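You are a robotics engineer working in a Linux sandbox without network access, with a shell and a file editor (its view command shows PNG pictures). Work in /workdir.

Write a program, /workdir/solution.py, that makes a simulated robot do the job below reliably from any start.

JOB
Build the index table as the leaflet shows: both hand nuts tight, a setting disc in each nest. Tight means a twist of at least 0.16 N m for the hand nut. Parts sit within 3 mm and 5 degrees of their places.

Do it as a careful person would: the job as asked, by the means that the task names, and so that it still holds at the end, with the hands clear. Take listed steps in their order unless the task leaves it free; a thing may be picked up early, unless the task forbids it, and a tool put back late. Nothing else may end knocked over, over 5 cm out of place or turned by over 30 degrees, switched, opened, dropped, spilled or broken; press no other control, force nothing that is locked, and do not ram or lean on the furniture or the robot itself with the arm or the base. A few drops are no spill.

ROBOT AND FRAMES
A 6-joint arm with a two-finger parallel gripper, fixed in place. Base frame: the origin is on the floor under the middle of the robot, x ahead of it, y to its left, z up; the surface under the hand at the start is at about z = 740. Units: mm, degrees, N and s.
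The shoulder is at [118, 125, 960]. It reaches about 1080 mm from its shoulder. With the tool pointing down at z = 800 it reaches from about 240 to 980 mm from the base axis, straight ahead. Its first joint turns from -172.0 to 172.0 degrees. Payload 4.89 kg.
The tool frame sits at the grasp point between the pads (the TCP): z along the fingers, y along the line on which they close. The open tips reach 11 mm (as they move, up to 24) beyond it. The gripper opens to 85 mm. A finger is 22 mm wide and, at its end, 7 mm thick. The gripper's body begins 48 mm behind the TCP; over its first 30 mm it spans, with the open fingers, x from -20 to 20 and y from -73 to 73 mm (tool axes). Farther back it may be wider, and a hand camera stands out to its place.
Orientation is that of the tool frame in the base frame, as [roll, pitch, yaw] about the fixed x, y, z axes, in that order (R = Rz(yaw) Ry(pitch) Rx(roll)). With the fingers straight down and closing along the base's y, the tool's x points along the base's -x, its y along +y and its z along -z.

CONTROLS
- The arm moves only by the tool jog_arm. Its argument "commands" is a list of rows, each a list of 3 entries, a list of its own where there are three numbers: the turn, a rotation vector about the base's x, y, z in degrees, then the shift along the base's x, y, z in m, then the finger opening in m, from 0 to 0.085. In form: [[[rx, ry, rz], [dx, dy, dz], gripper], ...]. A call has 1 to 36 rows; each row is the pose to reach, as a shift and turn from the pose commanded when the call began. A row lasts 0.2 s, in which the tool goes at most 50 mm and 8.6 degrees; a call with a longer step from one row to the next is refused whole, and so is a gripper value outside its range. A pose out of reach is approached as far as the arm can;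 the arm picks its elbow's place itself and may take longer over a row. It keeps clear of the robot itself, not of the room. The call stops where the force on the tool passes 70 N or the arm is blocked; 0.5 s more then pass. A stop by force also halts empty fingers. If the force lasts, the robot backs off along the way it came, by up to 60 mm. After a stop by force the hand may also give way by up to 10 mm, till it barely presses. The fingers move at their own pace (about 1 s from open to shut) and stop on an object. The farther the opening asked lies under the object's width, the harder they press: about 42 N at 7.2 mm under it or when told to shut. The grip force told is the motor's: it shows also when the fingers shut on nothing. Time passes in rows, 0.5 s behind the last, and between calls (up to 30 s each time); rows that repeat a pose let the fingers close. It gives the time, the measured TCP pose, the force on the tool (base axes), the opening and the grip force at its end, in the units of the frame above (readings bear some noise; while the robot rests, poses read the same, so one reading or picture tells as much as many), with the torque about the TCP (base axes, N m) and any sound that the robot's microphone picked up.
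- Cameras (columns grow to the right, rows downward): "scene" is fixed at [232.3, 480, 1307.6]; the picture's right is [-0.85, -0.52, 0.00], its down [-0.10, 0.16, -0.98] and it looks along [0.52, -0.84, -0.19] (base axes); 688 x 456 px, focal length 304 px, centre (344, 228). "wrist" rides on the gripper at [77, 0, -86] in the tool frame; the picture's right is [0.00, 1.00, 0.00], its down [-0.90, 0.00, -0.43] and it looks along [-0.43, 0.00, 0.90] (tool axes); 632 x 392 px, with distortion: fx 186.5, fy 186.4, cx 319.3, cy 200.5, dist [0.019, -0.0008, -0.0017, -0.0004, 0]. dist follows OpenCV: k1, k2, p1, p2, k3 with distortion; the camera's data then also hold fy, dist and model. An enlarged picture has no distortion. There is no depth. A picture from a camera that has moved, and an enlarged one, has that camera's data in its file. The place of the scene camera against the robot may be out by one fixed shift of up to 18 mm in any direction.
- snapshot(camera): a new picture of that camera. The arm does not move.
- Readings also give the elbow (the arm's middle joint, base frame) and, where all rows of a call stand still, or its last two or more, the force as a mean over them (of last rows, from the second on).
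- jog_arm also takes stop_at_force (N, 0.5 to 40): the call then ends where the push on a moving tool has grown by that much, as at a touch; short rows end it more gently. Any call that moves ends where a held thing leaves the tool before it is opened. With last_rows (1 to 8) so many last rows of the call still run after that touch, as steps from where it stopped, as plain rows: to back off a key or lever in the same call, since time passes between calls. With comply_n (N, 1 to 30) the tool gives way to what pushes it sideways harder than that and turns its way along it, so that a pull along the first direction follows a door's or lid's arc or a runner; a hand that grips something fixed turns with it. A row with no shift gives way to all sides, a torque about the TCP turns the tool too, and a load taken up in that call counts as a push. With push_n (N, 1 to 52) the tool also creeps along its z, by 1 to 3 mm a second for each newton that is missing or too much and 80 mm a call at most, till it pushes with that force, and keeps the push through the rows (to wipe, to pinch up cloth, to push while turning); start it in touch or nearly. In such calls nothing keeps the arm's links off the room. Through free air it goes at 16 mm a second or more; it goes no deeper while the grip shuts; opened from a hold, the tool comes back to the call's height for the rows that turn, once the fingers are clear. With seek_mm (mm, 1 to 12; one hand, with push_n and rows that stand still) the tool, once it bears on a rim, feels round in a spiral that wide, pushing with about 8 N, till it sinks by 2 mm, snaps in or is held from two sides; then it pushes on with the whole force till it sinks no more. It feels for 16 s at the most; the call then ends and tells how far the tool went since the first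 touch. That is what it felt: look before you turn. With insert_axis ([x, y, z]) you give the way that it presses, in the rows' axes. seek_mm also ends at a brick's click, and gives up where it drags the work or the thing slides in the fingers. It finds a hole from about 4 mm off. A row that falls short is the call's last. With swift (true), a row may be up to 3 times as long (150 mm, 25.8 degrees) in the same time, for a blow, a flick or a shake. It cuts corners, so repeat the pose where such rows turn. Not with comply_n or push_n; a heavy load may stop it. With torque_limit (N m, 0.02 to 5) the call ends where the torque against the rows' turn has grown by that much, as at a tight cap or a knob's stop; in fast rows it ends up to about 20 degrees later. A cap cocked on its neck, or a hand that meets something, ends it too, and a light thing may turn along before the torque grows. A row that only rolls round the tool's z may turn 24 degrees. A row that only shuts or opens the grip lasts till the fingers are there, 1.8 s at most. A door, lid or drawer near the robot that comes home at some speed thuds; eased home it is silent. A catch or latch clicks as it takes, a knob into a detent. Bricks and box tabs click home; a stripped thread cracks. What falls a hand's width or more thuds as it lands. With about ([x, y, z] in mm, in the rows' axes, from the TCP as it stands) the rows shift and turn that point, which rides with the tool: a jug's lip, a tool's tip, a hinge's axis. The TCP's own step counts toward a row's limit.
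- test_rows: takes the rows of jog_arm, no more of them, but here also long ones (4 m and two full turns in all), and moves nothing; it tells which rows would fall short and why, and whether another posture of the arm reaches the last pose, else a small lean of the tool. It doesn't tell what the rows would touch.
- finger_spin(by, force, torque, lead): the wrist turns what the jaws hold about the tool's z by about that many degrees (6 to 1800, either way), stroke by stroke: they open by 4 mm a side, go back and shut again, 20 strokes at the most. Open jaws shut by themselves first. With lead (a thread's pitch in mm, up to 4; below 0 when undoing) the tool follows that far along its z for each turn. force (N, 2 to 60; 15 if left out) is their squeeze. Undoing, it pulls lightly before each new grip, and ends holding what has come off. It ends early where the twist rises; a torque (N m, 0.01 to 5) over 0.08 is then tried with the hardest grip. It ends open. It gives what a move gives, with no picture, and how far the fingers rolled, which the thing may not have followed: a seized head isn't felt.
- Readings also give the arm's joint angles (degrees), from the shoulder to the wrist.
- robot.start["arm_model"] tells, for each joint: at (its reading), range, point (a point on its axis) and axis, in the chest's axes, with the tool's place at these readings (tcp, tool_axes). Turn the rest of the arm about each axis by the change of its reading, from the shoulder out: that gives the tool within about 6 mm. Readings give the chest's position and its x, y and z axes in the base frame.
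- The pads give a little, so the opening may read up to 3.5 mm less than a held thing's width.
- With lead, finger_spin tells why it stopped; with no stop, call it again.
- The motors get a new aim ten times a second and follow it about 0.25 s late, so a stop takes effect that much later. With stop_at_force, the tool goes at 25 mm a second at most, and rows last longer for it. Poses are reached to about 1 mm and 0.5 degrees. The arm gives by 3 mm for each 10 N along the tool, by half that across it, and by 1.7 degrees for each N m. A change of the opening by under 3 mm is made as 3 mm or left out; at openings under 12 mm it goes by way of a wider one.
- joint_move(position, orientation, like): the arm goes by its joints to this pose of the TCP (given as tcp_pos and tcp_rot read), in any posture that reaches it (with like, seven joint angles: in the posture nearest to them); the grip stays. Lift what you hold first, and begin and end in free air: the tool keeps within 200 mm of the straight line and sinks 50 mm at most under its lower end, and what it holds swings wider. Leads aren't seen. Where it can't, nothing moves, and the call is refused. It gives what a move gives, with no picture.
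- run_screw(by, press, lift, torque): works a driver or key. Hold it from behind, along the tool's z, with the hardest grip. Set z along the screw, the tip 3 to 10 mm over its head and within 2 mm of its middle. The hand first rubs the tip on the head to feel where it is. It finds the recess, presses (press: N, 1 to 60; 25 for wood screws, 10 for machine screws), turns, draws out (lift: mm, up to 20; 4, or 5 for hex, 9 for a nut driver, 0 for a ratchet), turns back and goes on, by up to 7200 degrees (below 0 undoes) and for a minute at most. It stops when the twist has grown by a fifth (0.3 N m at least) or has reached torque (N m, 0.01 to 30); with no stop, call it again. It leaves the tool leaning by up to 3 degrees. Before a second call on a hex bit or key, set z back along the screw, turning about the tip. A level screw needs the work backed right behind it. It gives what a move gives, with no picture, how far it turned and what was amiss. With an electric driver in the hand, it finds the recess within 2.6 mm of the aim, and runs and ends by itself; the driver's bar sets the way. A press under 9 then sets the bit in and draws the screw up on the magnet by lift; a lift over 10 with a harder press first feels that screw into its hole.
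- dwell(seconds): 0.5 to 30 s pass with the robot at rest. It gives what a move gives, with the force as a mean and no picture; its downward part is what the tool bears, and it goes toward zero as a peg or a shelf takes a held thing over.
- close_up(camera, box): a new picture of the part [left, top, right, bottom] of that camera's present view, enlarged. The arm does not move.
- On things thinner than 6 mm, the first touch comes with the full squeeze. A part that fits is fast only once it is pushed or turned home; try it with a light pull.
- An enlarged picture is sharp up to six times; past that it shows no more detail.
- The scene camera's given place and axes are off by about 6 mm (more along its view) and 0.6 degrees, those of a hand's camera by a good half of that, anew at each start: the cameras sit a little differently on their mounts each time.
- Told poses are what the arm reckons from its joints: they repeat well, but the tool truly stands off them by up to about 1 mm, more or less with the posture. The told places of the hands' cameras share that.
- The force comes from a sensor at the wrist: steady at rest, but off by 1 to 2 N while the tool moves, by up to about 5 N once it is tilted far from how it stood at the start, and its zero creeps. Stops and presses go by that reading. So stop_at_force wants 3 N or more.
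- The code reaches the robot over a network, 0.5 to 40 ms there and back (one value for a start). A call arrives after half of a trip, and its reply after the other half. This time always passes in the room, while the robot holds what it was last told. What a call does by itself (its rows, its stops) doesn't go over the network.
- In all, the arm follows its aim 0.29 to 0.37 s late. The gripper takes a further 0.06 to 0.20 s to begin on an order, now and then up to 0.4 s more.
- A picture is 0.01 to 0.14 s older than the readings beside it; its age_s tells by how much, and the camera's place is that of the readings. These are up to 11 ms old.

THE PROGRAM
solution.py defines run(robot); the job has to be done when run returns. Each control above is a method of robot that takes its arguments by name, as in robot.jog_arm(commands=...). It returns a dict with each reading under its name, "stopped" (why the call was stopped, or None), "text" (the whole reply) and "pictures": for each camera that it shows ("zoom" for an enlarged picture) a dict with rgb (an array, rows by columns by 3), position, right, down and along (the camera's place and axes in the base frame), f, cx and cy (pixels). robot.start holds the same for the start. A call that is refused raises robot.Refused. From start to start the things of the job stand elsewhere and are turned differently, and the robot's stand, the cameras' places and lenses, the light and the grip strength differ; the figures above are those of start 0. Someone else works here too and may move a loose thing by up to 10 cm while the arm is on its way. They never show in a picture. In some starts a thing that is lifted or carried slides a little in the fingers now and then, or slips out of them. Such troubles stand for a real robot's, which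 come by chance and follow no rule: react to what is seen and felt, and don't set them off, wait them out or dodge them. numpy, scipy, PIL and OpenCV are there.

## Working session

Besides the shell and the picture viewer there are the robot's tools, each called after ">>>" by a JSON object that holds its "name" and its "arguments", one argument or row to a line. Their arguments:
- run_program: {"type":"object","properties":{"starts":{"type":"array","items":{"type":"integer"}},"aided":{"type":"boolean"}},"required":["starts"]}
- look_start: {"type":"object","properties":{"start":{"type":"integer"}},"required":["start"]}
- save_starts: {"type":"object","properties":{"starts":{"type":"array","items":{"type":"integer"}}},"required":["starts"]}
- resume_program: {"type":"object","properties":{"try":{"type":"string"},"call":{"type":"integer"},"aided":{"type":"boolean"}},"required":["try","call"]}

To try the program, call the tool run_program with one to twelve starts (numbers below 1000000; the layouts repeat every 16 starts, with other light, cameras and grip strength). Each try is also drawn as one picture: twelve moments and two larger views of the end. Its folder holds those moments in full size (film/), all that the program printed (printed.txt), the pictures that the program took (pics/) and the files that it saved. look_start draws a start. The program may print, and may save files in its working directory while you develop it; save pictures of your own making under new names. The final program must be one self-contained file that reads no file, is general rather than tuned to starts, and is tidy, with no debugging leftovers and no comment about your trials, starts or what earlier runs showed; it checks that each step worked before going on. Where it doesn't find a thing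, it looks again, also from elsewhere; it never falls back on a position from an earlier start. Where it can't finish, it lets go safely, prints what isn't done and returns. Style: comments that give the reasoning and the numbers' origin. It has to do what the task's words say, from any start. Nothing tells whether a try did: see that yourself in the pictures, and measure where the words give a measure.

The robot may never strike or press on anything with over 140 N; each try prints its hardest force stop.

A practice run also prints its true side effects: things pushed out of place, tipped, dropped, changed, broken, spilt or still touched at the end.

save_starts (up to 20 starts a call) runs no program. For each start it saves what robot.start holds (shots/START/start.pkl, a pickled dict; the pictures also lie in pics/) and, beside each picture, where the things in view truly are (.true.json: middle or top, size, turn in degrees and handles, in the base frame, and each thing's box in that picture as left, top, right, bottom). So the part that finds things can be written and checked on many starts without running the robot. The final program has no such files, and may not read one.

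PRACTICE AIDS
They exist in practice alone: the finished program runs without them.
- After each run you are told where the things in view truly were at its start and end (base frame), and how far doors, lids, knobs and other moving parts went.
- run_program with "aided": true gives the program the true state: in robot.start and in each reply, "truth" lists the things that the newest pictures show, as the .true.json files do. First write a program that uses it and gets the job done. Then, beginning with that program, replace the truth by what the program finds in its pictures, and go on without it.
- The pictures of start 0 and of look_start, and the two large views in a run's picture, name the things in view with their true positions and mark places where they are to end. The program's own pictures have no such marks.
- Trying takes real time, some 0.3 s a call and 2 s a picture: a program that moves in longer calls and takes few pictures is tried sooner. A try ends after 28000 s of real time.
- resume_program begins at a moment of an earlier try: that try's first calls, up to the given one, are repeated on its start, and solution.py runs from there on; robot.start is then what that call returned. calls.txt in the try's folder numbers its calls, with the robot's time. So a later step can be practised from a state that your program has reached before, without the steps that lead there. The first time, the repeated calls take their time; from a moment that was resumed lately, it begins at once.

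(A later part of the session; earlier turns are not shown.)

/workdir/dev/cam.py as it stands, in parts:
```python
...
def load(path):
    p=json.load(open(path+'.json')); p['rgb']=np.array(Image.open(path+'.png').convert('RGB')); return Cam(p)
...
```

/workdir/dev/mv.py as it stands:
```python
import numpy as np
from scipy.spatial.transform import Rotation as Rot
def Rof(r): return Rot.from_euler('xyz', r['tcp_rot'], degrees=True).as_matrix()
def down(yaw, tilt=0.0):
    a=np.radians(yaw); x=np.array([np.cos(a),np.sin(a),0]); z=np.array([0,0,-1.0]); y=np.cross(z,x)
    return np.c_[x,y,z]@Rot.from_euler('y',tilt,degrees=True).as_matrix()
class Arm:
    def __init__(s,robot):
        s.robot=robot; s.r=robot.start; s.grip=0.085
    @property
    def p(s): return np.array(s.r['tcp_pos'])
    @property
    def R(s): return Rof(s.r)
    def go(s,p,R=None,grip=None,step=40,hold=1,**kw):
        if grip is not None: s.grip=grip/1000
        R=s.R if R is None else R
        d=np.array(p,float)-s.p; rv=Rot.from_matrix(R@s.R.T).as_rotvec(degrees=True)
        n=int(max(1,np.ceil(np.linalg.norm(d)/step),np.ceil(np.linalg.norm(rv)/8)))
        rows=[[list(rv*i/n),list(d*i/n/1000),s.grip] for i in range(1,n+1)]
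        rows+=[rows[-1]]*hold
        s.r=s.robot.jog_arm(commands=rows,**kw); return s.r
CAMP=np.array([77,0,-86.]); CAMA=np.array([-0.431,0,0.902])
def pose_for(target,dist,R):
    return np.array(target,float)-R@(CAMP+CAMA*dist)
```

>>> {"name": "run_program", "arguments": {
  "starts": [0]
}}

```text
start 0: the program ran to its end; ended at 5 s after 15 calls; force stops 0; side effects: none; picture: runs/004_start0/film.png
truly, at the start (base frame, mm): bed plate middle [569.0, -499.0, 788.0], turned -135.0 degrees; short bush middle [418.0, -468.0, 745.0], turned -4.0 degrees; tall bush middle [525.0, -370.0, 748.0], turned 145.0 degrees; driver wheel middle [278.0, -668.0, 759.0], turned -130.0 degrees; star wheel middle [420.0, -814.0, 755.0], turned -38.0 degrees; toothed pulley middle [619.0, -663.0, 750.0], turned -164.0 degrees; dial plate middle [714.0, -206.0, 753.0], turned -17.0 degrees; disc nest middle [924.0, -320.0, 748.0], turned -65.0 degrees; setting disc middle [179.0, -769.0, 746.0], turned 38.0 degrees; disc nest middle [909.0, -84.0, 748.0], turned -22.0 degrees; setting disc middle [461.0, -954.0, 746.0], turned 161.0 degrees; disc nest middle [949.0, -184.0, 748.0], turned -151.0 degrees; setting disc middle [205.0, -879.0, 746.0], turned -129.0 degrees; disc nest middle [937.0, -499.0, 748.0], turned -10.0 degrees; setting disc middle [361.0, -943.0, 746.0], turned 30.0 degrees; hand nut middle [459.0, -420.0, 750.0], turned 65.0 degrees
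truly, at the end (base frame, mm): bed plate middle [569.0, -499.0, 788.0], turned -135.0 degrees; short bush middle [418.0, -468.0, 745.0], turned -4.0 degrees; tall bush middle [525.0, -370.0, 748.0], turned 145.0 degrees; driver wheel middle [278.0, -668.0, 759.0], turned -130.0 degrees; star wheel middle [420.0, -814.0, 755.0], turned -38.0 degrees; toothed pulley middle [619.0, -663.0, 750.0], turned -164.0 degrees; dial plate middle [714.0, -206.0, 753.0], turned -17.0 degrees; disc nest middle [924.0, -320.0, 748.0], turned -65.0 degrees; disc nest middle [909.0, -84.0, 748.0], turned -22.0 degrees; setting disc middle [461.0, -954.0, 746.0], turned 161.0 degrees; disc nest middle [949.0, -184.0, 748.0], turned -151.0 degrees; disc nest middle [937.0, -499.0, 748.0], turned -10.0 degrees; hand nut middle [459.0, -420.0, 750.0], turned 65.0 degrees; hand nut middle [777.0, -494.0, 750.0], turned -157.0 degrees; leaflet middle [754.0, -765.0, 873.0], turned -139.0 degrees
time_s: 5.1
tcp_pos: [640.2, -629.8, 1010.0]
tcp_rot: [179.7, 54.9, 130.5]
contact_force: [-0.7, 1.6, -0.6]
wrist_torque: [-0.2, -0.17, -0.06]
gripper_width: 85.2
grasp_force: 0.1
joint angles: [-58.6, 38.6, 0.0, 86.3, 179.5, 82.3, -5.2]
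elbow: [204.1, -223.0, 1292.1]
joints allow a turn about the tool's z of: [180.0, -170.0]
chest position: [-0.1, 0.1, 960.1]
chest axes: [[1.0, 0.0, 0.0], [0.0, 1.0, 0.0], [0.0, 0.0, 1.0]]
```

```bash
cd /workdir && ls runs/004_start0/pics | tr '\n' ' '; python3 - <<'EOF'
import sys,glob; sys.path.insert(0,'/workdir/dev')
from cam import *
fs=sorted(glob.glob('runs/004_start0/pics/*zoom.png'))
cs=[load(f[:-4]) for f in fs]
# mosaic in one big virtual camera
f=cs[0].K[0,0]
x0=min(-c.K[0,2] for c in cs); y0=min(-c.K[1,2] for c in cs)
x1=max(c.rgb.shape[1]-c.K[0,2] for c in cs); y1=max(c.rgb.shape[0]-c.K[1,2] for c in cs)
W,H=int(x1-x0),int(y1-y0); M=np.zeros((H,W,3),np.uint8)
for c in cs:
    s=f/c.K[0,0]
    A=np.array([[s,0,-x0-c.K[0,2]*s],[0,s,-y0-c.K[1,2]*s]])
    w=cv2.warpAffine(c.rgb,A,(W,H)); m=cv2.warpAffine(np.ones(c.rgb.shape[:2],np.uint8)*255,A,(W,H))>254
    M[m]=w[m]
Image.fromarray(M[::-1,::-1]).save('pics/leaflet.png'); print(M.shape)
EOF
```

```text
000_scene.json 000_scene.png 000_wrist.json 000_wrist.png 004_wrist.json 004_wrist.png 005_zoom.json 005_zoom.png 006_zoom.json 006_zoom.png 007_zoom.json 007_zoom.png 008_zoom.json 008_zoom.png 009_zoom.json 009_zoom.png 010_zoom.json 010_zoom.png 011_zoom.json 011_zoom.png 012_zoom.json 012_zoom.png 013_zoom.json 013_zoom.png 014_zoom.json 014_zoom.png 015_zoom.json 015_zoom.png 016_zoom.json 016_zoom.png (1363, 1745, 3)
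```

View /workdir/pics/leaflet.png

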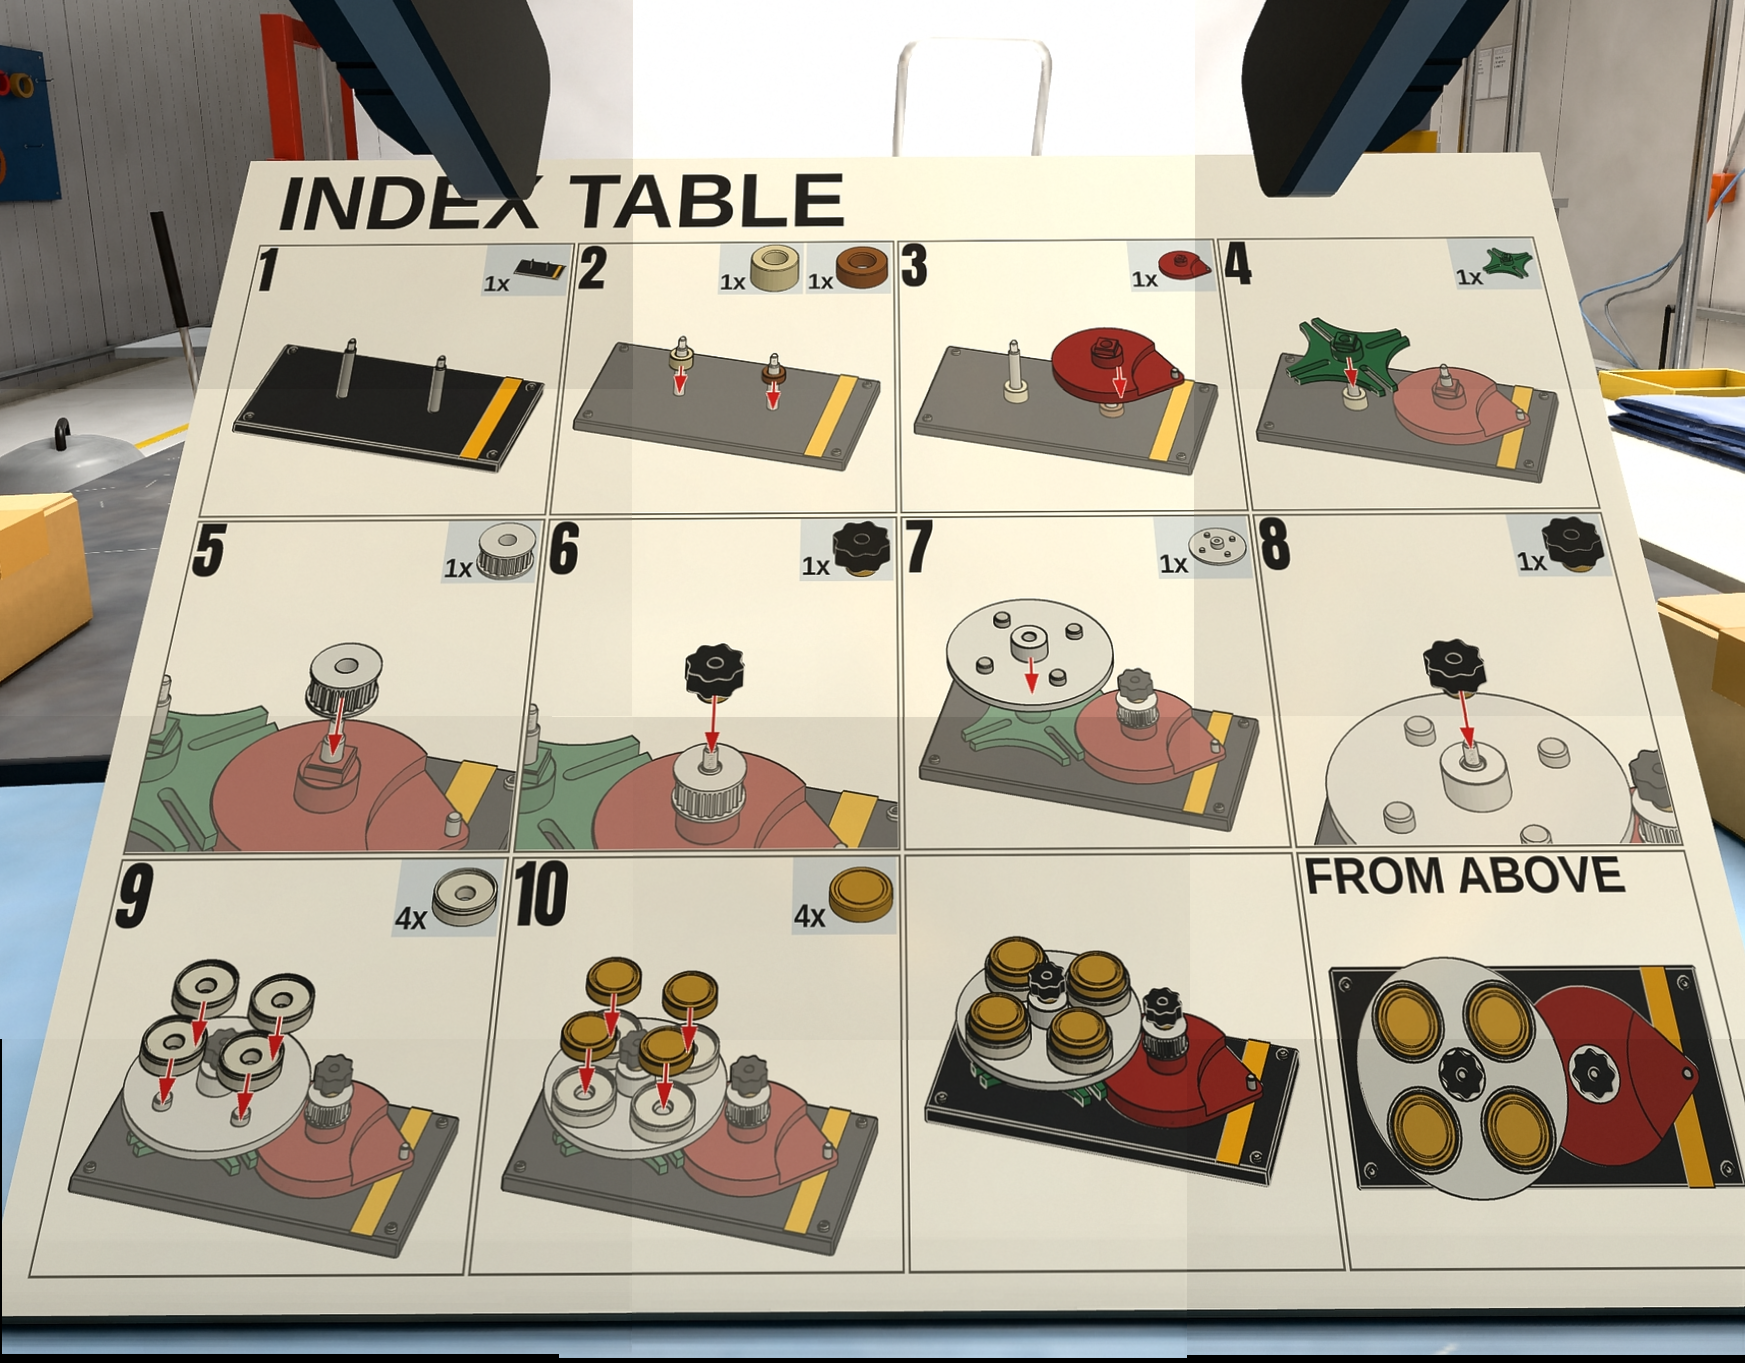

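```bash
cd /workdir && cat dev/mv.py > solution.py; cat >> solution.py <<'EOF'
def look(robot,a,P,yaw,tilt,dist,size,off=12):
    R=down(yaw,tilt)
    # aim a ray that lies 'off' degrees above the picture's middle at the target
    ray=Rot.from_euler('y',off,degrees=True).apply(CAMA)
    p=np.array(P,float)-R@(CAMP+ray*dist)
    a.go([p[0],p[1],max(p[2],900,a.p[2])],R,hold=0) if np.linalg.norm(p[:2]-a.p[:2])>30 else None
    a.go(p,R,hold=2)
    h=max(53,186.5*size/dist*1.0)
    v=200.5-186.5*np.tan(np.radians(off))
    r=robot.close_up(camera='wrist',box=[319-h,v-h*.62,319+h,v+h*.62])
    print(P,np.round(p),r['text'][:80])
    a.go([p[0],p[1],max(p[2],900)],R,hold=0)
def run(robot):
    a=Arm(robot)
    for P,s,d in [([714,-206,750],170,210),([909,-84,748],50,170),([525,-370,748],40,170),([459,-420,750],40,170),([418,-468,745],40,170),([278,-668,755],140,210),([179,-769,746],50,170),([420,-814,750],130,210),([619,-663,750],40,170)]:
        yaw=np.degrees(np.arctan2(P[1],P[0]))+180
        look(robot,a,P,yaw,13,d,s)
        look(robot,a,P,yaw,-45,d,s)
    look(robot,a,[569,-499,790],135,-45,230,200)
    look(robot,a,[569,-499,790],135,13,280,220)
EOF
```

```text
(no output)
```

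>>> {"name": "run_program", "arguments": {
  "starts": [0]
}}

```text
start 0: the program ran to its end; ended at 96 s after 80 calls; force stops 0; side effects: none; picture: runs/005_start0/film.png
truly, at the start (base frame, mm): bed plate middle [569.0, -499.0, 788.0], turned -135.0 degrees; short bush middle [418.0, -468.0, 745.0], turned -4.0 degrees; tall bush middle [525.0, -370.0, 748.0], turned 145.0 degrees; driver wheel middle [278.0, -668.0, 759.0], turned -130.0 degrees; star wheel middle [420.0, -814.0, 755.0], turned -38.0 degrees; toothed pulley middle [619.0, -663.0, 750.0], turned -164.0 degrees; dial plate middle [714.0, -206.0, 753.0], turned -17.0 degrees; disc nest middle [924.0, -320.0, 748.0], turned -65.0 degrees; setting disc middle [179.0, -769.0, 746.0], turned 38.0 degrees; disc nest middle [909.0, -84.0, 748.0], turned -22.0 degrees; setting disc middle [461.0, -954.0, 746.0], turned 161.0 degrees; disc nest middle [949.0, -184.0, 748.0], turned -151.0 degrees; setting disc middle [205.0, -879.0, 746.0], turned -129.0 degrees; disc nest middle [937.0, -499.0, 748.0], turned -10.0 degrees; setting disc middle [361.0, -943.0, 746.0], turned 30.0 degrees; hand nut middle [459.0, -420.0, 750.0], turned 65.0 degrees
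truly, at the end (base frame, mm): bed plate middle [569.0, -499.0, 788.0], turned -135.0 degrees; short bush middle [418.0, -468.0, 745.0], turned -4.0 degrees; tall bush middle [525.0, -370.0, 748.0], turned 145.0 degrees; driver wheel middle [278.0, -668.0, 759.0], turned -130.0 degrees; star wheel middle [420.0, -814.0, 755.0], turned -38.0 degrees; toothed pulley middle [619.0, -663.0, 750.0], turned -164.0 degrees; dial plate middle [714.0, -206.0, 753.0], turned -17.0 degrees; disc nest middle [924.0, -320.0, 748.0], turned -65.0 degrees; setting disc middle [179.0, -769.0, 746.0], turned 38.0 degrees; disc nest middle [909.0, -84.0, 748.0], turned -22.0 degrees; setting disc middle [461.0, -954.0, 746.0], turned 161.0 degrees; disc nest middle [949.0, -184.0, 748.0], turned -151.0 degrees; setting disc middle [205.0, -879.0, 746.0], turned -129.0 degrees; disc nest middle [937.0, -499.0, 748.0], turned -10.0 degrees; setting disc middle [361.0, -943.0, 746.0], turned 30.0 degrees; hand nut middle [459.0, -420.0, 750.0], turned 65.0 degrees
[714, -206, 750] [ 766. -221.  859.] 2.10 times; it has an f, cx and cy of its own
[714, -206, 750] [ 653. -188.  853.] 2.10 times; it has an f, cx and cy of its own
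[909, -84, 748] [963. -89. 817.] 5.74 times; it has an f, cx and cy of its own
[909, -84, 748] [879. -81. 830.] 5.74 times; it has an f, cx and cy of its own
[525, -370, 748] [ 569. -401.  817.] 5.95 times; it has an f, cx and cy of its own
[525, -370, 748] [ 501. -353.  830.] 5.95 times; it has an f, cx and cy of its own
[459, -420, 750] [ 499. -457.  819.] 5.95 times; it has an f, cx and cy of its own
[459, -420, 750] [ 437. -400.  832.] 5.95 times; it has an f, cx and cy of its own
[418, -468, 745] [ 454. -508.  814.] 5.95 times; it has an f, cx and cy of its own
[418, -468, 745] [ 398. -446.  827.] 5.95 times; it has an f, cx and cy of its own
[278, -668, 755] [ 299. -718.  864.] 2.55 times; it has an f, cx and cy of its own
[278, -668, 755] [ 253. -609.  858.] 2.55 times; it has an f, cx and cy of its own
[179, -769, 746] [ 191. -822.  815.] 5.74 times; it has an f, cx and cy of its own
[179, -769, 746] [ 172. -740.  828.] 5.74 times; it has an f, cx and cy of its own
[420, -814, 750] [ 445. -862.  859.] 2.74 times; it has an f, cx and cy of its own
[420, -814, 750] [ 391. -757.  853.] 2.74 times; it has an f, cx and cy of its own
[619, -663, 750] [ 656. -703.  819.] 5.95 times; it has an f, cx and cy of its own
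[619, -663, 750] [ 599. -641.  832.] 5.95 times; it has an f, cx and cy of its own
[569, -499, 790] [ 512. -442.  904.] 1.95 times; it has an f, cx and cy of its own
[569, -499, 790] [ 607. -537.  969.] 2.16 times; it has an f, cx and cy of its own
```

```bash
cd /workdir && cat > dev/mont.py <<'EOF'
import sys
from PIL import Image, ImageDraw
import os
def mont(fs,out,cols=2,scale=1.0):
    ims=[Image.open(f).convert('RGB') for f in fs]
    w=int(max(i.size[0] for i in ims)*scale);h=int(max(i.size[1] for i in ims)*scale)
    M=Image.new('RGB',(w*cols,h*((len(ims)+cols-1)//cols)))
    for k,(f,im) in enumerate(zip(fs,ims)):
        if scale!=1: im=im.resize((int(im.size[0]*scale),int(im.size[1]*scale)),Image.LANCZOS)
        ImageDraw.Draw(im).text((3,3),os.path.basename(f),fill=(255,0,255))
        M.paste(im,((k%cols)*w,(k//cols)*h))
    M.save(out)
if __name__=='__main__':
    mont(sys.argv[4:],sys.argv[1],int(sys.argv[2]),float(sys.argv[3]))
EOF
F=($(ls runs/005_start0/pics/*zoom.png)); python3 dev/mont.py pics/a.png 2 1 ${F[@]:0:8}; python3 dev/mont.py pics/b.png 2 1 ${F[@]:10:10}
```

```text
(no output)
```

View /workdir/pics/a.png

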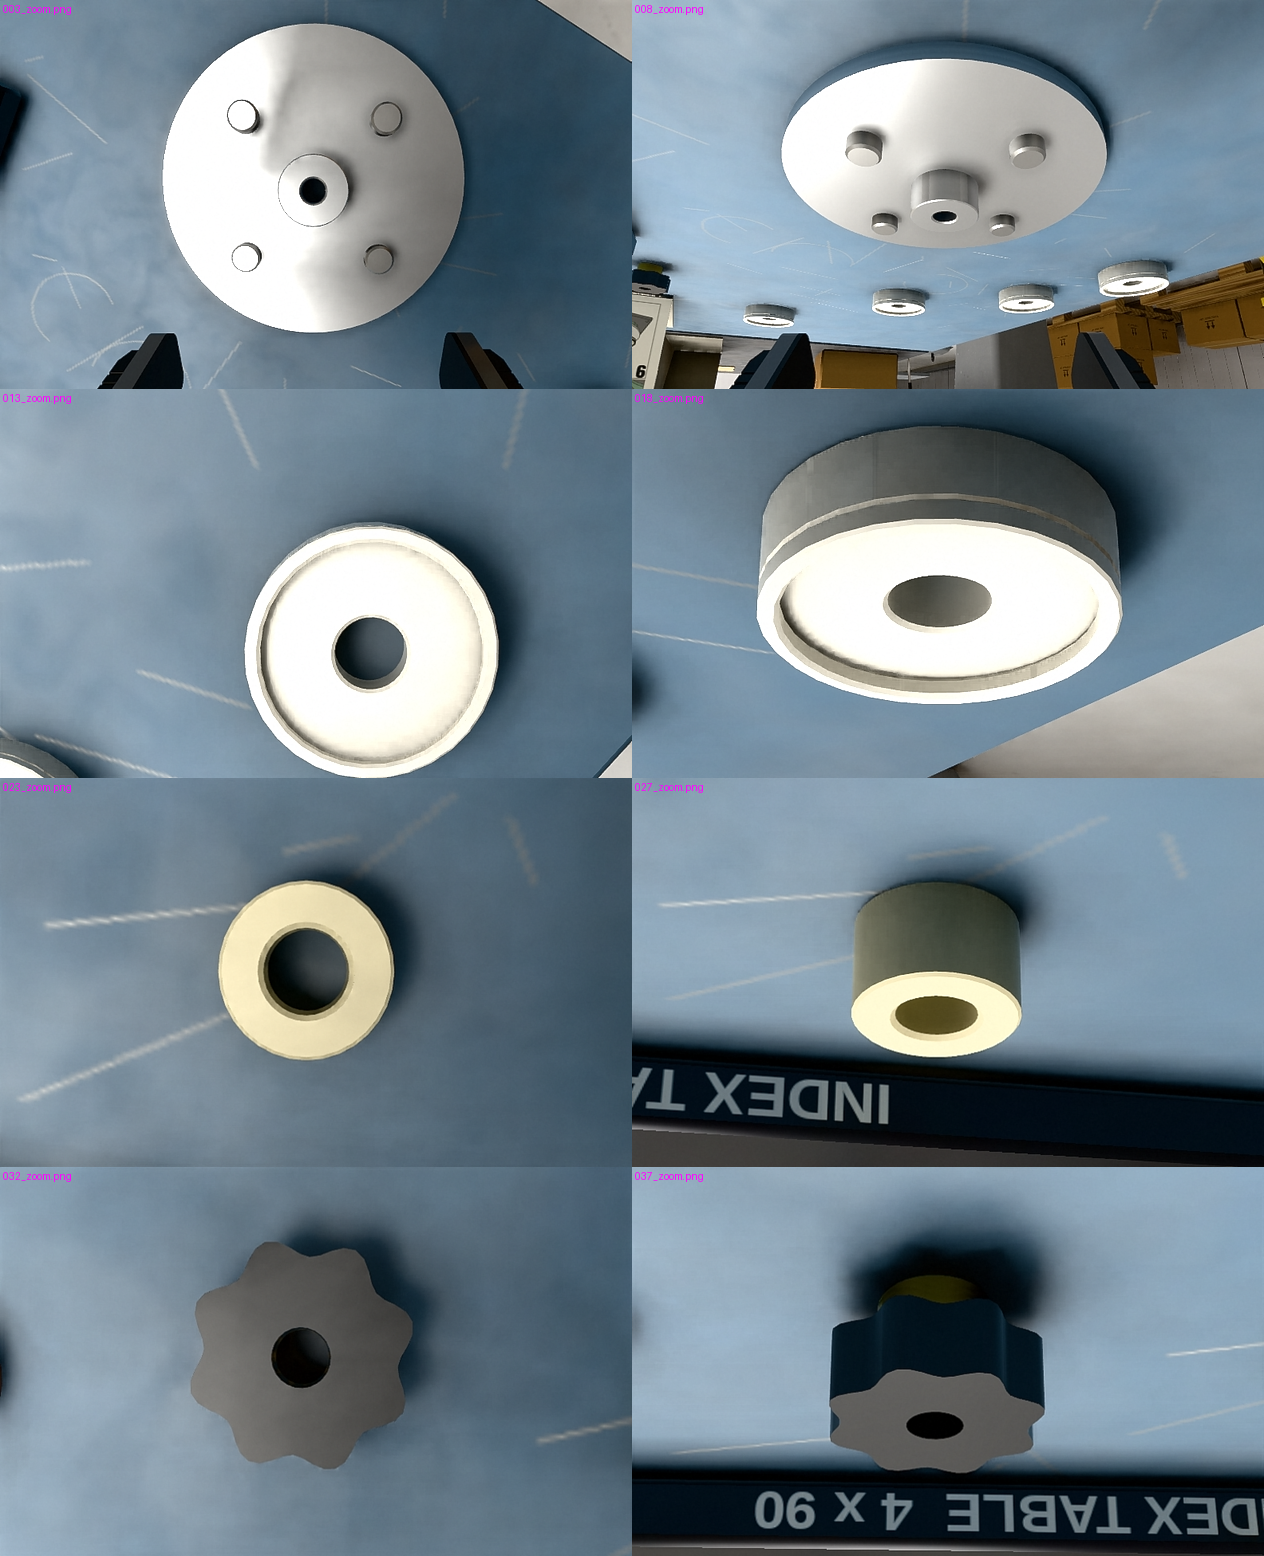

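View /workdir/pics/b.png

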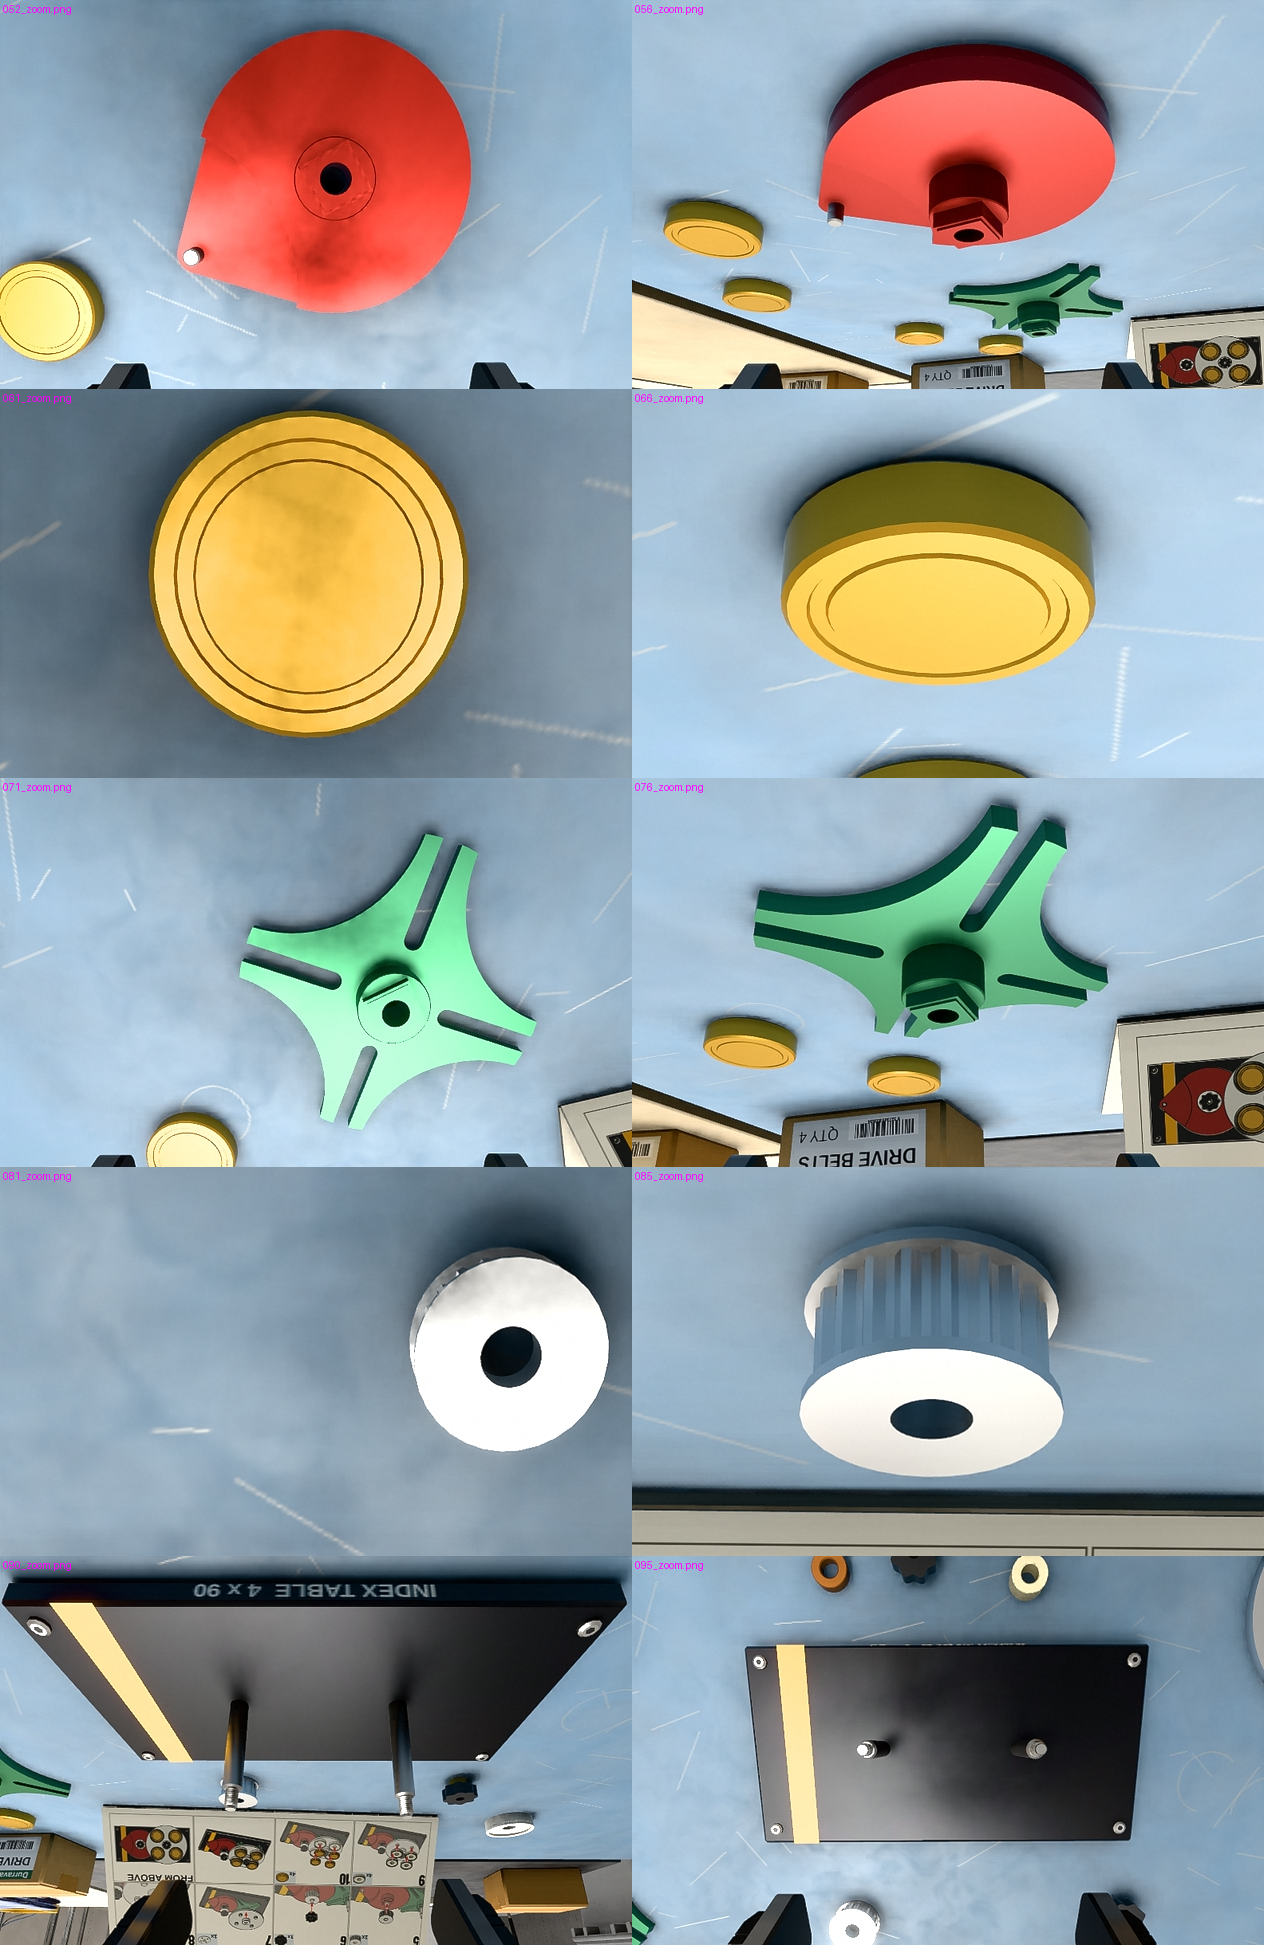

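```bash
cd /workdir && cat dev/mv.py > solution.py; cat >> solution.py <<'EOF'
def zoom(robot,cam,pic,P,half):
    c=np.array([pic['right'],pic['down'],pic['along']])@(np.array(P)-pic['position'])
    u=c[0]/c[2]*pic['f']+pic['cx']; v=c[1]/c[2]*pic['f']+pic['cy']
    return robot.close_up(camera=cam,box=[u-half,v-half*0.62,u+half,v+half*0.62])
def short(r): return {k:r[k] for k in ('time_s','tcp_pos','tcp_rot','contact_force','wrist_torque','gripper_width','grasp_force','stopped')}
def run(robot):
    a=Arm(robot); sc=robot.start['pictures']['scene']
    for P,w,z in [([619,-663],40,766),([714,-206],34,774)]:
        R=down(135)
        a.go(P+[950],R,grip=w+20)
        print(short(a.go(P+[z+10],R)))
        print(short(a.go(P+[z],R,stop_at_force=6)))
        print(short(a.go(P+[z],R,grip=0,hold=8)))
        robot.snapshot(camera='wrist')
        print(short(a.go(P+[950],R,hold=4)))
        a.go([600,0,1100],down(180))
        R2=Rot.from_euler('x',95,degrees=True).as_matrix()@down(180)
        print(R2[:,2])
        a.go([500,50,1100],Rot.from_euler('z',20,degrees=True).as_matrix()@R2); print(a.r['text'])
        zoom(robot,'scene',sc,a.p+a.R[:,2]*20,57)
        a.go([600,0,1100],down(180))
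        a.go(P+[950],R)
        a.go(P+[z+10],R)
        print(short(a.go(P+[z-2],R,stop_at_force=5)))
        a.go(a.p,R,grip=w+20,hold=5)
        a.go(P+[950],R)
    a.go([600,0,1100],down(180))
    for w in (85,60,40,25,0):
        a.go([450,150,1150],down(210),grip=w,hold=6); print(short(a.r))
        zoom(robot,'scene',sc,a.p+[0,0,30],90)
EOF
```

```text
(no output)
```

>>> {"name": "run_program", "arguments": {
  "starts": [0]
}}

```text
start 0: the program ran to its end; ended at 78 s after 41 calls; force stops 0; side effects: none; picture: runs/006_start0/film.png
truly, at the start (base frame, mm): bed plate middle [569.0, -499.0, 788.0], turned -135.0 degrees; short bush middle [418.0, -468.0, 745.0], turned -4.0 degrees; tall bush middle [525.0, -370.0, 748.0], turned 145.0 degrees; driver wheel middle [278.0, -668.0, 759.0], turned -130.0 degrees; star wheel middle [420.0, -814.0, 755.0], turned -38.0 degrees; toothed pulley middle [619.0, -663.0, 750.0], turned -164.0 degrees; dial plate middle [714.0, -206.0, 753.0], turned -17.0 degrees; disc nest middle [924.0, -320.0, 748.0], turned -65.0 degrees; setting disc middle [179.0, -769.0, 746.0], turned 38.0 degrees; disc nest middle [909.0, -84.0, 748.0], turned -22.0 degrees; setting disc middle [461.0, -954.0, 746.0], turned 161.0 degrees; disc nest middle [949.0, -184.0, 748.0], turned -151.0 degrees; setting disc middle [205.0, -879.0, 746.0], turned -129.0 degrees; disc nest middle [937.0, -499.0, 748.0], turned -10.0 degrees; setting disc middle [361.0, -943.0, 746.0], turned 30.0 degrees; hand nut middle [459.0, -420.0, 750.0], turned 65.0 degrees
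truly, at the end (base frame, mm): bed plate middle [569.0, -499.0, 788.0], turned -135.0 degrees; short bush middle [418.0, -468.0, 745.0], turned -4.0 degrees; tall bush middle [525.0, -370.0, 748.0], turned 145.0 degrees; driver wheel middle [278.0, -668.0, 759.0], turned -130.0 degrees; star wheel middle [420.0, -814.0, 755.0], turned -38.0 degrees; toothed pulley middle [619.0, -663.0, 750.0], turned -165.0 degrees; dial plate middle [714.0, -206.0, 753.0], turned -17.0 degrees; disc nest middle [924.0, -320.0, 748.0], turned -65.0 degrees; setting disc middle [179.0, -769.0, 746.0], turned 38.0 degrees; disc nest middle [909.0, -84.0, 748.0], turned -22.0 degrees; setting disc middle [461.0, -954.0, 746.0], turned 161.0 degrees; disc nest middle [949.0, -184.0, 748.0], turned -151.0 degrees; setting disc middle [205.0, -879.0, 746.0], turned -129.0 degrees; disc nest middle [937.0, -499.0, 748.0], turned -10.0 degrees; setting disc middle [361.0, -943.0, 746.0], turned 30.0 degrees; hand nut middle [459.0, -420.0, 750.0], turned 65.0 degrees
, 134.7], 'contact_force': [0.2, 0.3, 0.1], 'wrist_torque': [-0.06, 0.03, 0.01], 'gripper_width': 53.5, 'grasp_force': 0.1, 'stopped': None}
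{'time_s': 43.4, 'tcp_pos': [713.7, -206.0, 773.7], 'tcp_rot': [-179.8, 0.3, 135.1], 'contact_force': [0.3, 1.1, 0.4], 'wrist_torque': [-0.32, 0.2, -0.08], 'gripper_width': 35.3, 'grasp_force': 42.1, 'stopped': None}
{'time_s': 45.9, 'tcp_pos': [714.5, -205.5, 949.9], 'tcp_rot': [-179.9, -0.1, 135.1], 'contact_force': [0.2, 0.4, -5.3], 'wrist_torque': [-0.05, 0.02, 0.0], 'gripper_width': 35.3, 'grasp_force': 41.8, 'stopped': None}
[0.         0.9961947  0.08715574]
time_s: 51.6
tcp_pos: [499.7, 48.7, 1100.3]
tcp_rot: [85.2, 0.1, -160.4]
contact_force: [0.4, 0.7, -5.7]
wrist_torque: [-0.06, -0.05, 0.07]
gripper_width: 35.3
grasp_force: 41.7
joint angles: [-33.0, 26.2, 0.0, 88.2, 18.4, 52.8, -93.8]
elbow: [221.1, -95.9, 1341.1]
joints allow a turn about the tool's z of: [260.0, -80.0]
chest position: [-0.0, 0.1, 960.1]
chest axes: [[1.0, 0.0, -0.0001], [0.0, 1.0, 0.0], [0.0001, 0.0, 1.0]]
{'time_s': 60.7, 'tcp_pos': [714.3, -206.1, 773.9], 'tcp_rot': [-179.9, 0.2, 134.9], 'contact_force': [0.0, 0.3, -3.0], 'wrist_torque': [0.05, -0.09, 0.03], 'gripper_width': 35.3, 'grasp_force': 41.0, 'stopped': "stopped in row 2: the force on the tool changed by as much as was asked; the commanded pose now lies on the row's line, as far along as the tool got"}
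{'time_s': 69.7, 'tcp_pos': [450.3, 150.0, 1149.5], 'tcp_rot': [-179.7, 0.1, -149.7], 'contact_force': [0.4, 0.3, -0.4], 'wrist_torque': [-0.04, 0.05, -0.01], 'gripper_width': 85.2, 'grasp_force': 0.1, 'stopped': None}
{'time_s': 71.8, 'tcp_pos': [450.4, 149.8, 1150.4], 'tcp_rot': [179.8, -0.4, -150.2], 'contact_force': [0.1, 0.3, -0.2], 'wrist_torque': [-0.04, 0.01, -0.02], 'gripper_width': 60.0, 'grasp_force': 0.1, 'stopped': None}
{'time_s': 73.9, 'tcp_pos': [450.1, 149.8, 1149.3], 'tcp_rot': [179.8, 0.1, -150.2], 'contact_force': [0.4, 0.5, -0.2], 'wrist_torque': [-0.08, 0.04, -0.02], 'gripper_width': 40.1, 'grasp_force': 0.2, 'stopped': None}
{'time_s': 76.0, 'tcp_pos': [449.6, 150.3, 1150.3], 'tcp_rot': [-179.7, 0.1, -149.7], 'contact_force': [0.3, 0.4, -0.2], 'wrist_torque': [-0.07, 0.03, -0.02], 'gripper_width': 24.7, 'grasp_force': 0.1, 'stopped': None}
{'time_s': 78.1, 'tcp_pos': [449.8, 149.6, 1150.2], 'tcp_rot': [179.8, 0.1, -150.2], 'contact_force': [-0.3, 0.3, -0.1], 'wrist_torque': [-0.06, -0.05, -0.01], 'gripper_width': 0.0, 'grasp_force': 33.2, 'stopped': None}
```

```bash
cd /workdir && head -8 runs/006_start0/printed.txt; F=($(ls runs/006_start0/pics/*.png)); python3 dev/mont.py pics/a.png 2 1 ${F[@]:2:4} ${F[6]} ${F[9]}
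```

```text
{'time_s': 5.7, 'tcp_pos': [619.5, -662.6, 775.9], 'tcp_rot': [-179.8, 0.2, 134.7], 'contact_force': [0.2, 0.1, 0.1], 'wrist_torque': [-0.02, 0.04, 0.01], 'gripper_width': 60.5, 'grasp_force': 0.1, 'stopped': None}
{'time_s': 7.0, 'tcp_pos': [619.0, -663.0, 766.7], 'tcp_rot': [179.7, 0.0, 135.1], 'contact_force': [0.3, 0.3, 0.1], 'wrist_torque': [-0.02, 0.06, 0.0], 'gripper_width': 60.5, 'grasp_force': 0.0, 'stopped': None}
{'time_s': 9.5, 'tcp_pos': [618.9, -663.5, 765.8], 'tcp_rot': [180.0, -0.1, 135.1], 'contact_force': [0.2, 0.4, 0.1], 'wrist_torque': [-0.05, 0.04, 0.0], 'gripper_width': 40.1, 'grasp_force': 40.9, 'stopped': None}
{'time_s': 11.9, 'tcp_pos': [618.4, -662.6, 950.0], 'tcp_rot': [180.0, -0.1, 135.1], 'contact_force': [0.1, 0.3, -0.6], 'wrist_torque': [-0.04, -0.01, -0.01], 'gripper_width': 40.1, 'grasp_force': 40.9, 'stopped': None}
[0.         0.9961947  0.08715574]
time_s: 19.7
tcp_pos: [499.8, 49.6, 1100.1]
tcp_rot: [85.2, 0.1, -160.4]
```

View /workdir/pics/a.png

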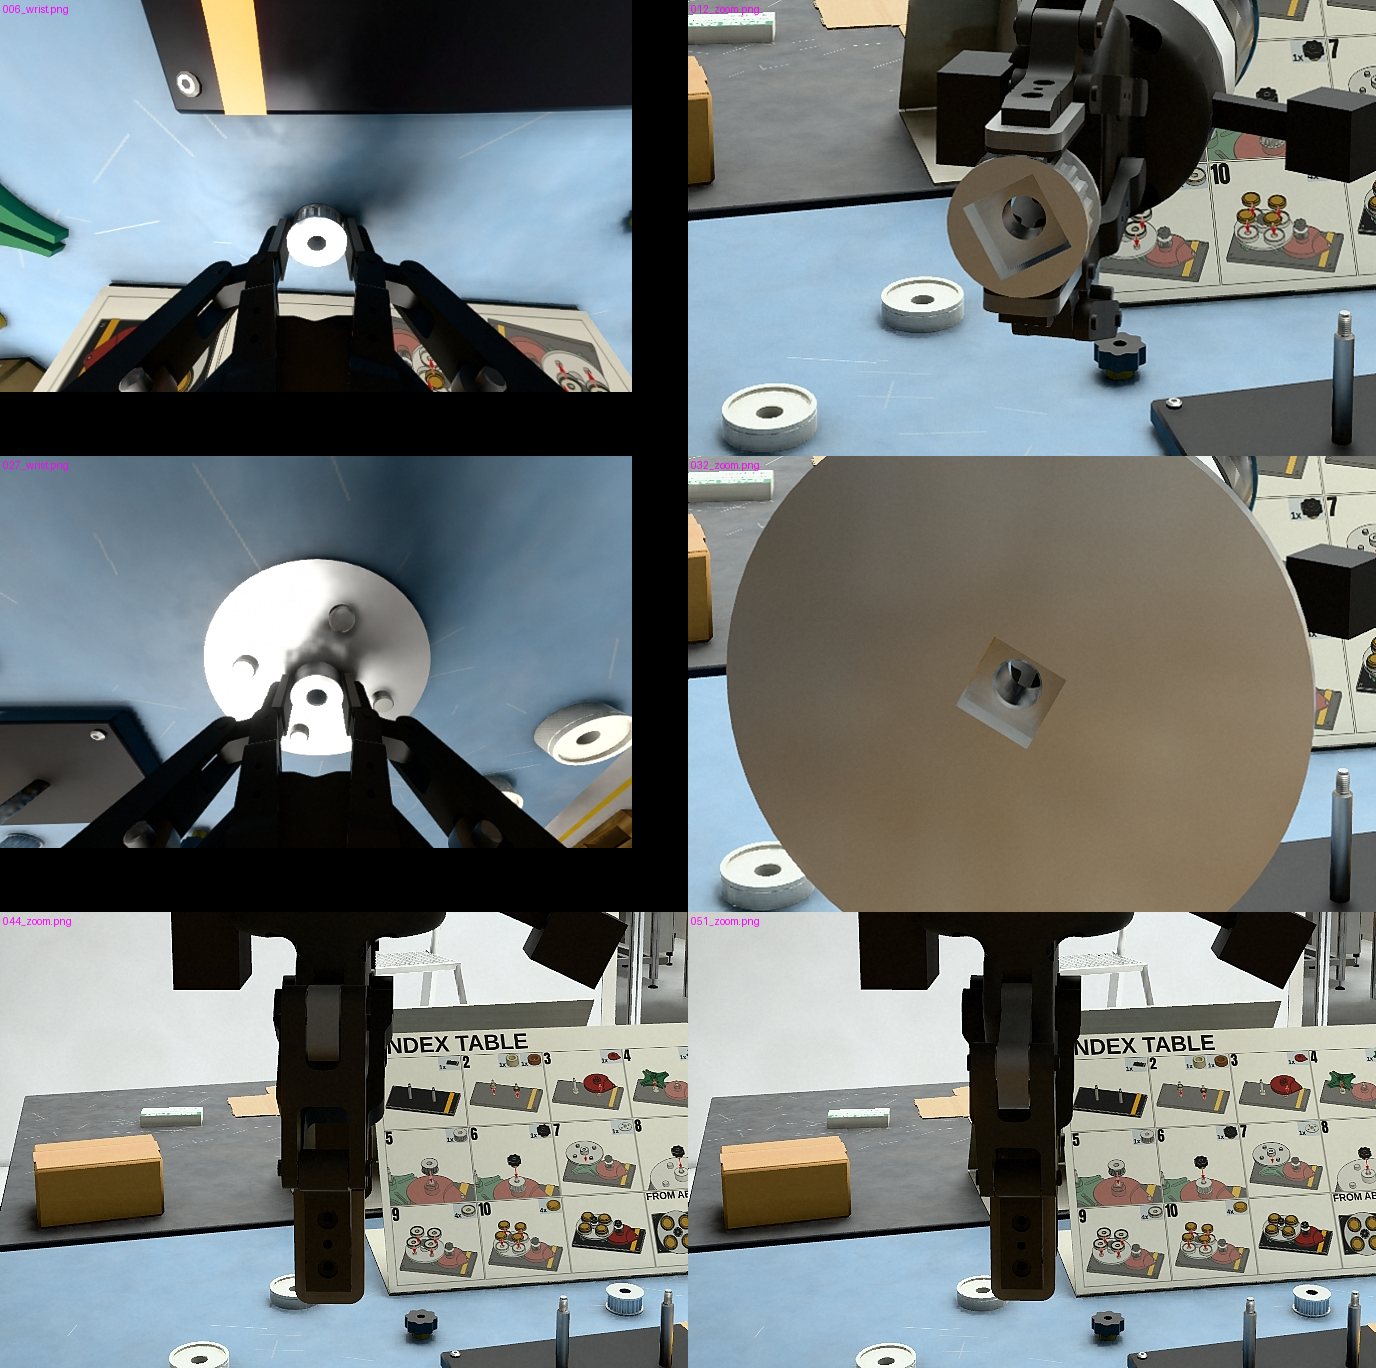

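```bash
cd /workdir && cat dev/mv.py > solution.py; cat >> solution.py <<'EOF'
import pickle
def short(r): return {k:r[k] for k in ('time_s','tcp_pos','tcp_rot','contact_force','wrist_torque','gripper_width')}
LOG=[]
def look(robot,a,name,P,yaw,tilt,dist,size,off=20):
    R=down(yaw,tilt)
    ray=Rot.from_euler('y',off,degrees=True).apply(CAMA)
    p=np.array(P,float)-R@(CAMP+ray*dist)
    a.go(p,R,hold=2)
    h=max(53,186.5*size/dist*1.0)
    v=200.5-186.5*np.tan(np.radians(off))
    r=robot.close_up(camera='wrist',box=[319-h,v-h*.62,319+h,v+h*.62])
    LOG.append((name,a.r['tcp_pos'],a.r['tcp_rot'],r['pictures']['zoom']))
def run(robot):
    a=Arm(robot)
    a.go([600,-200,950],down(160))
    for d in [0,0,0,0.2,0.2,0.2,0.5,0.5,0.5,-0.5,-0.5,-0.5,0,0]:
        r=robot.jog_arm(commands=[[[0,0,0],[d/1000,0,0],0.085]]*2); print(d,short(r))
    for i in range(2): print(short(robot.dwell(seconds=0.5)))
    for i in range(4):
        r=robot.jog_arm(commands=[[[0,0,0],[0,0,-0.002*k],0.085] for k in range(1,6)],stop_at_force=5); print(short(r))
    a.r=r
    for name,P,s,d in [('dial',[714,-206,750],165,215),('nest',[909,-84,748],50,170),('tall',[525,-370,748],40,200),('nut',[459,-420,750],40,200),('short',[418,-468,745],40,200),('driver',[278,-668,755],140,210),('disc',[179,-769,746],50,170),('star',[420,-814,750],130,210),('pulley',[619,-663,750],40,200)]:
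        yaw=np.degrees(np.arctan2(P[1],P[0]))+180
        a.go([a.p[0],a.p[1],920]); a.go([P[0],P[1],920],down(yaw))
        look(robot,a,name,P,yaw,0,d,s,25)
        for dy in ([-120,0,120] if name in('dial','tall','driver','nut','short') else [-50,50]):
            look(robot,a,name,P,yaw+dy,-10 if abs(dy)>100 else -25,d,s)
    a.go([a.p[0],a.p[1],950])
    b=np.array([569,-499,790.]); u=np.array([-.707,-.707,0])
    look(robot,a,'bed',b,135,0,280,230,25)
    look(robot,a,'bed',b,135,-35,260,220,25)
    for k in (-1,1):
        for dy,t in ((0,0),(-60,-30),(60,-30),(0,-50)):
            look(robot,a,'post',b+u*k*50+[0,0,25],135+dy,t,180,50,25)
    pickle.dump(LOG,open('log.pkl','wb'))
EOF
```

```text
(no output)
```

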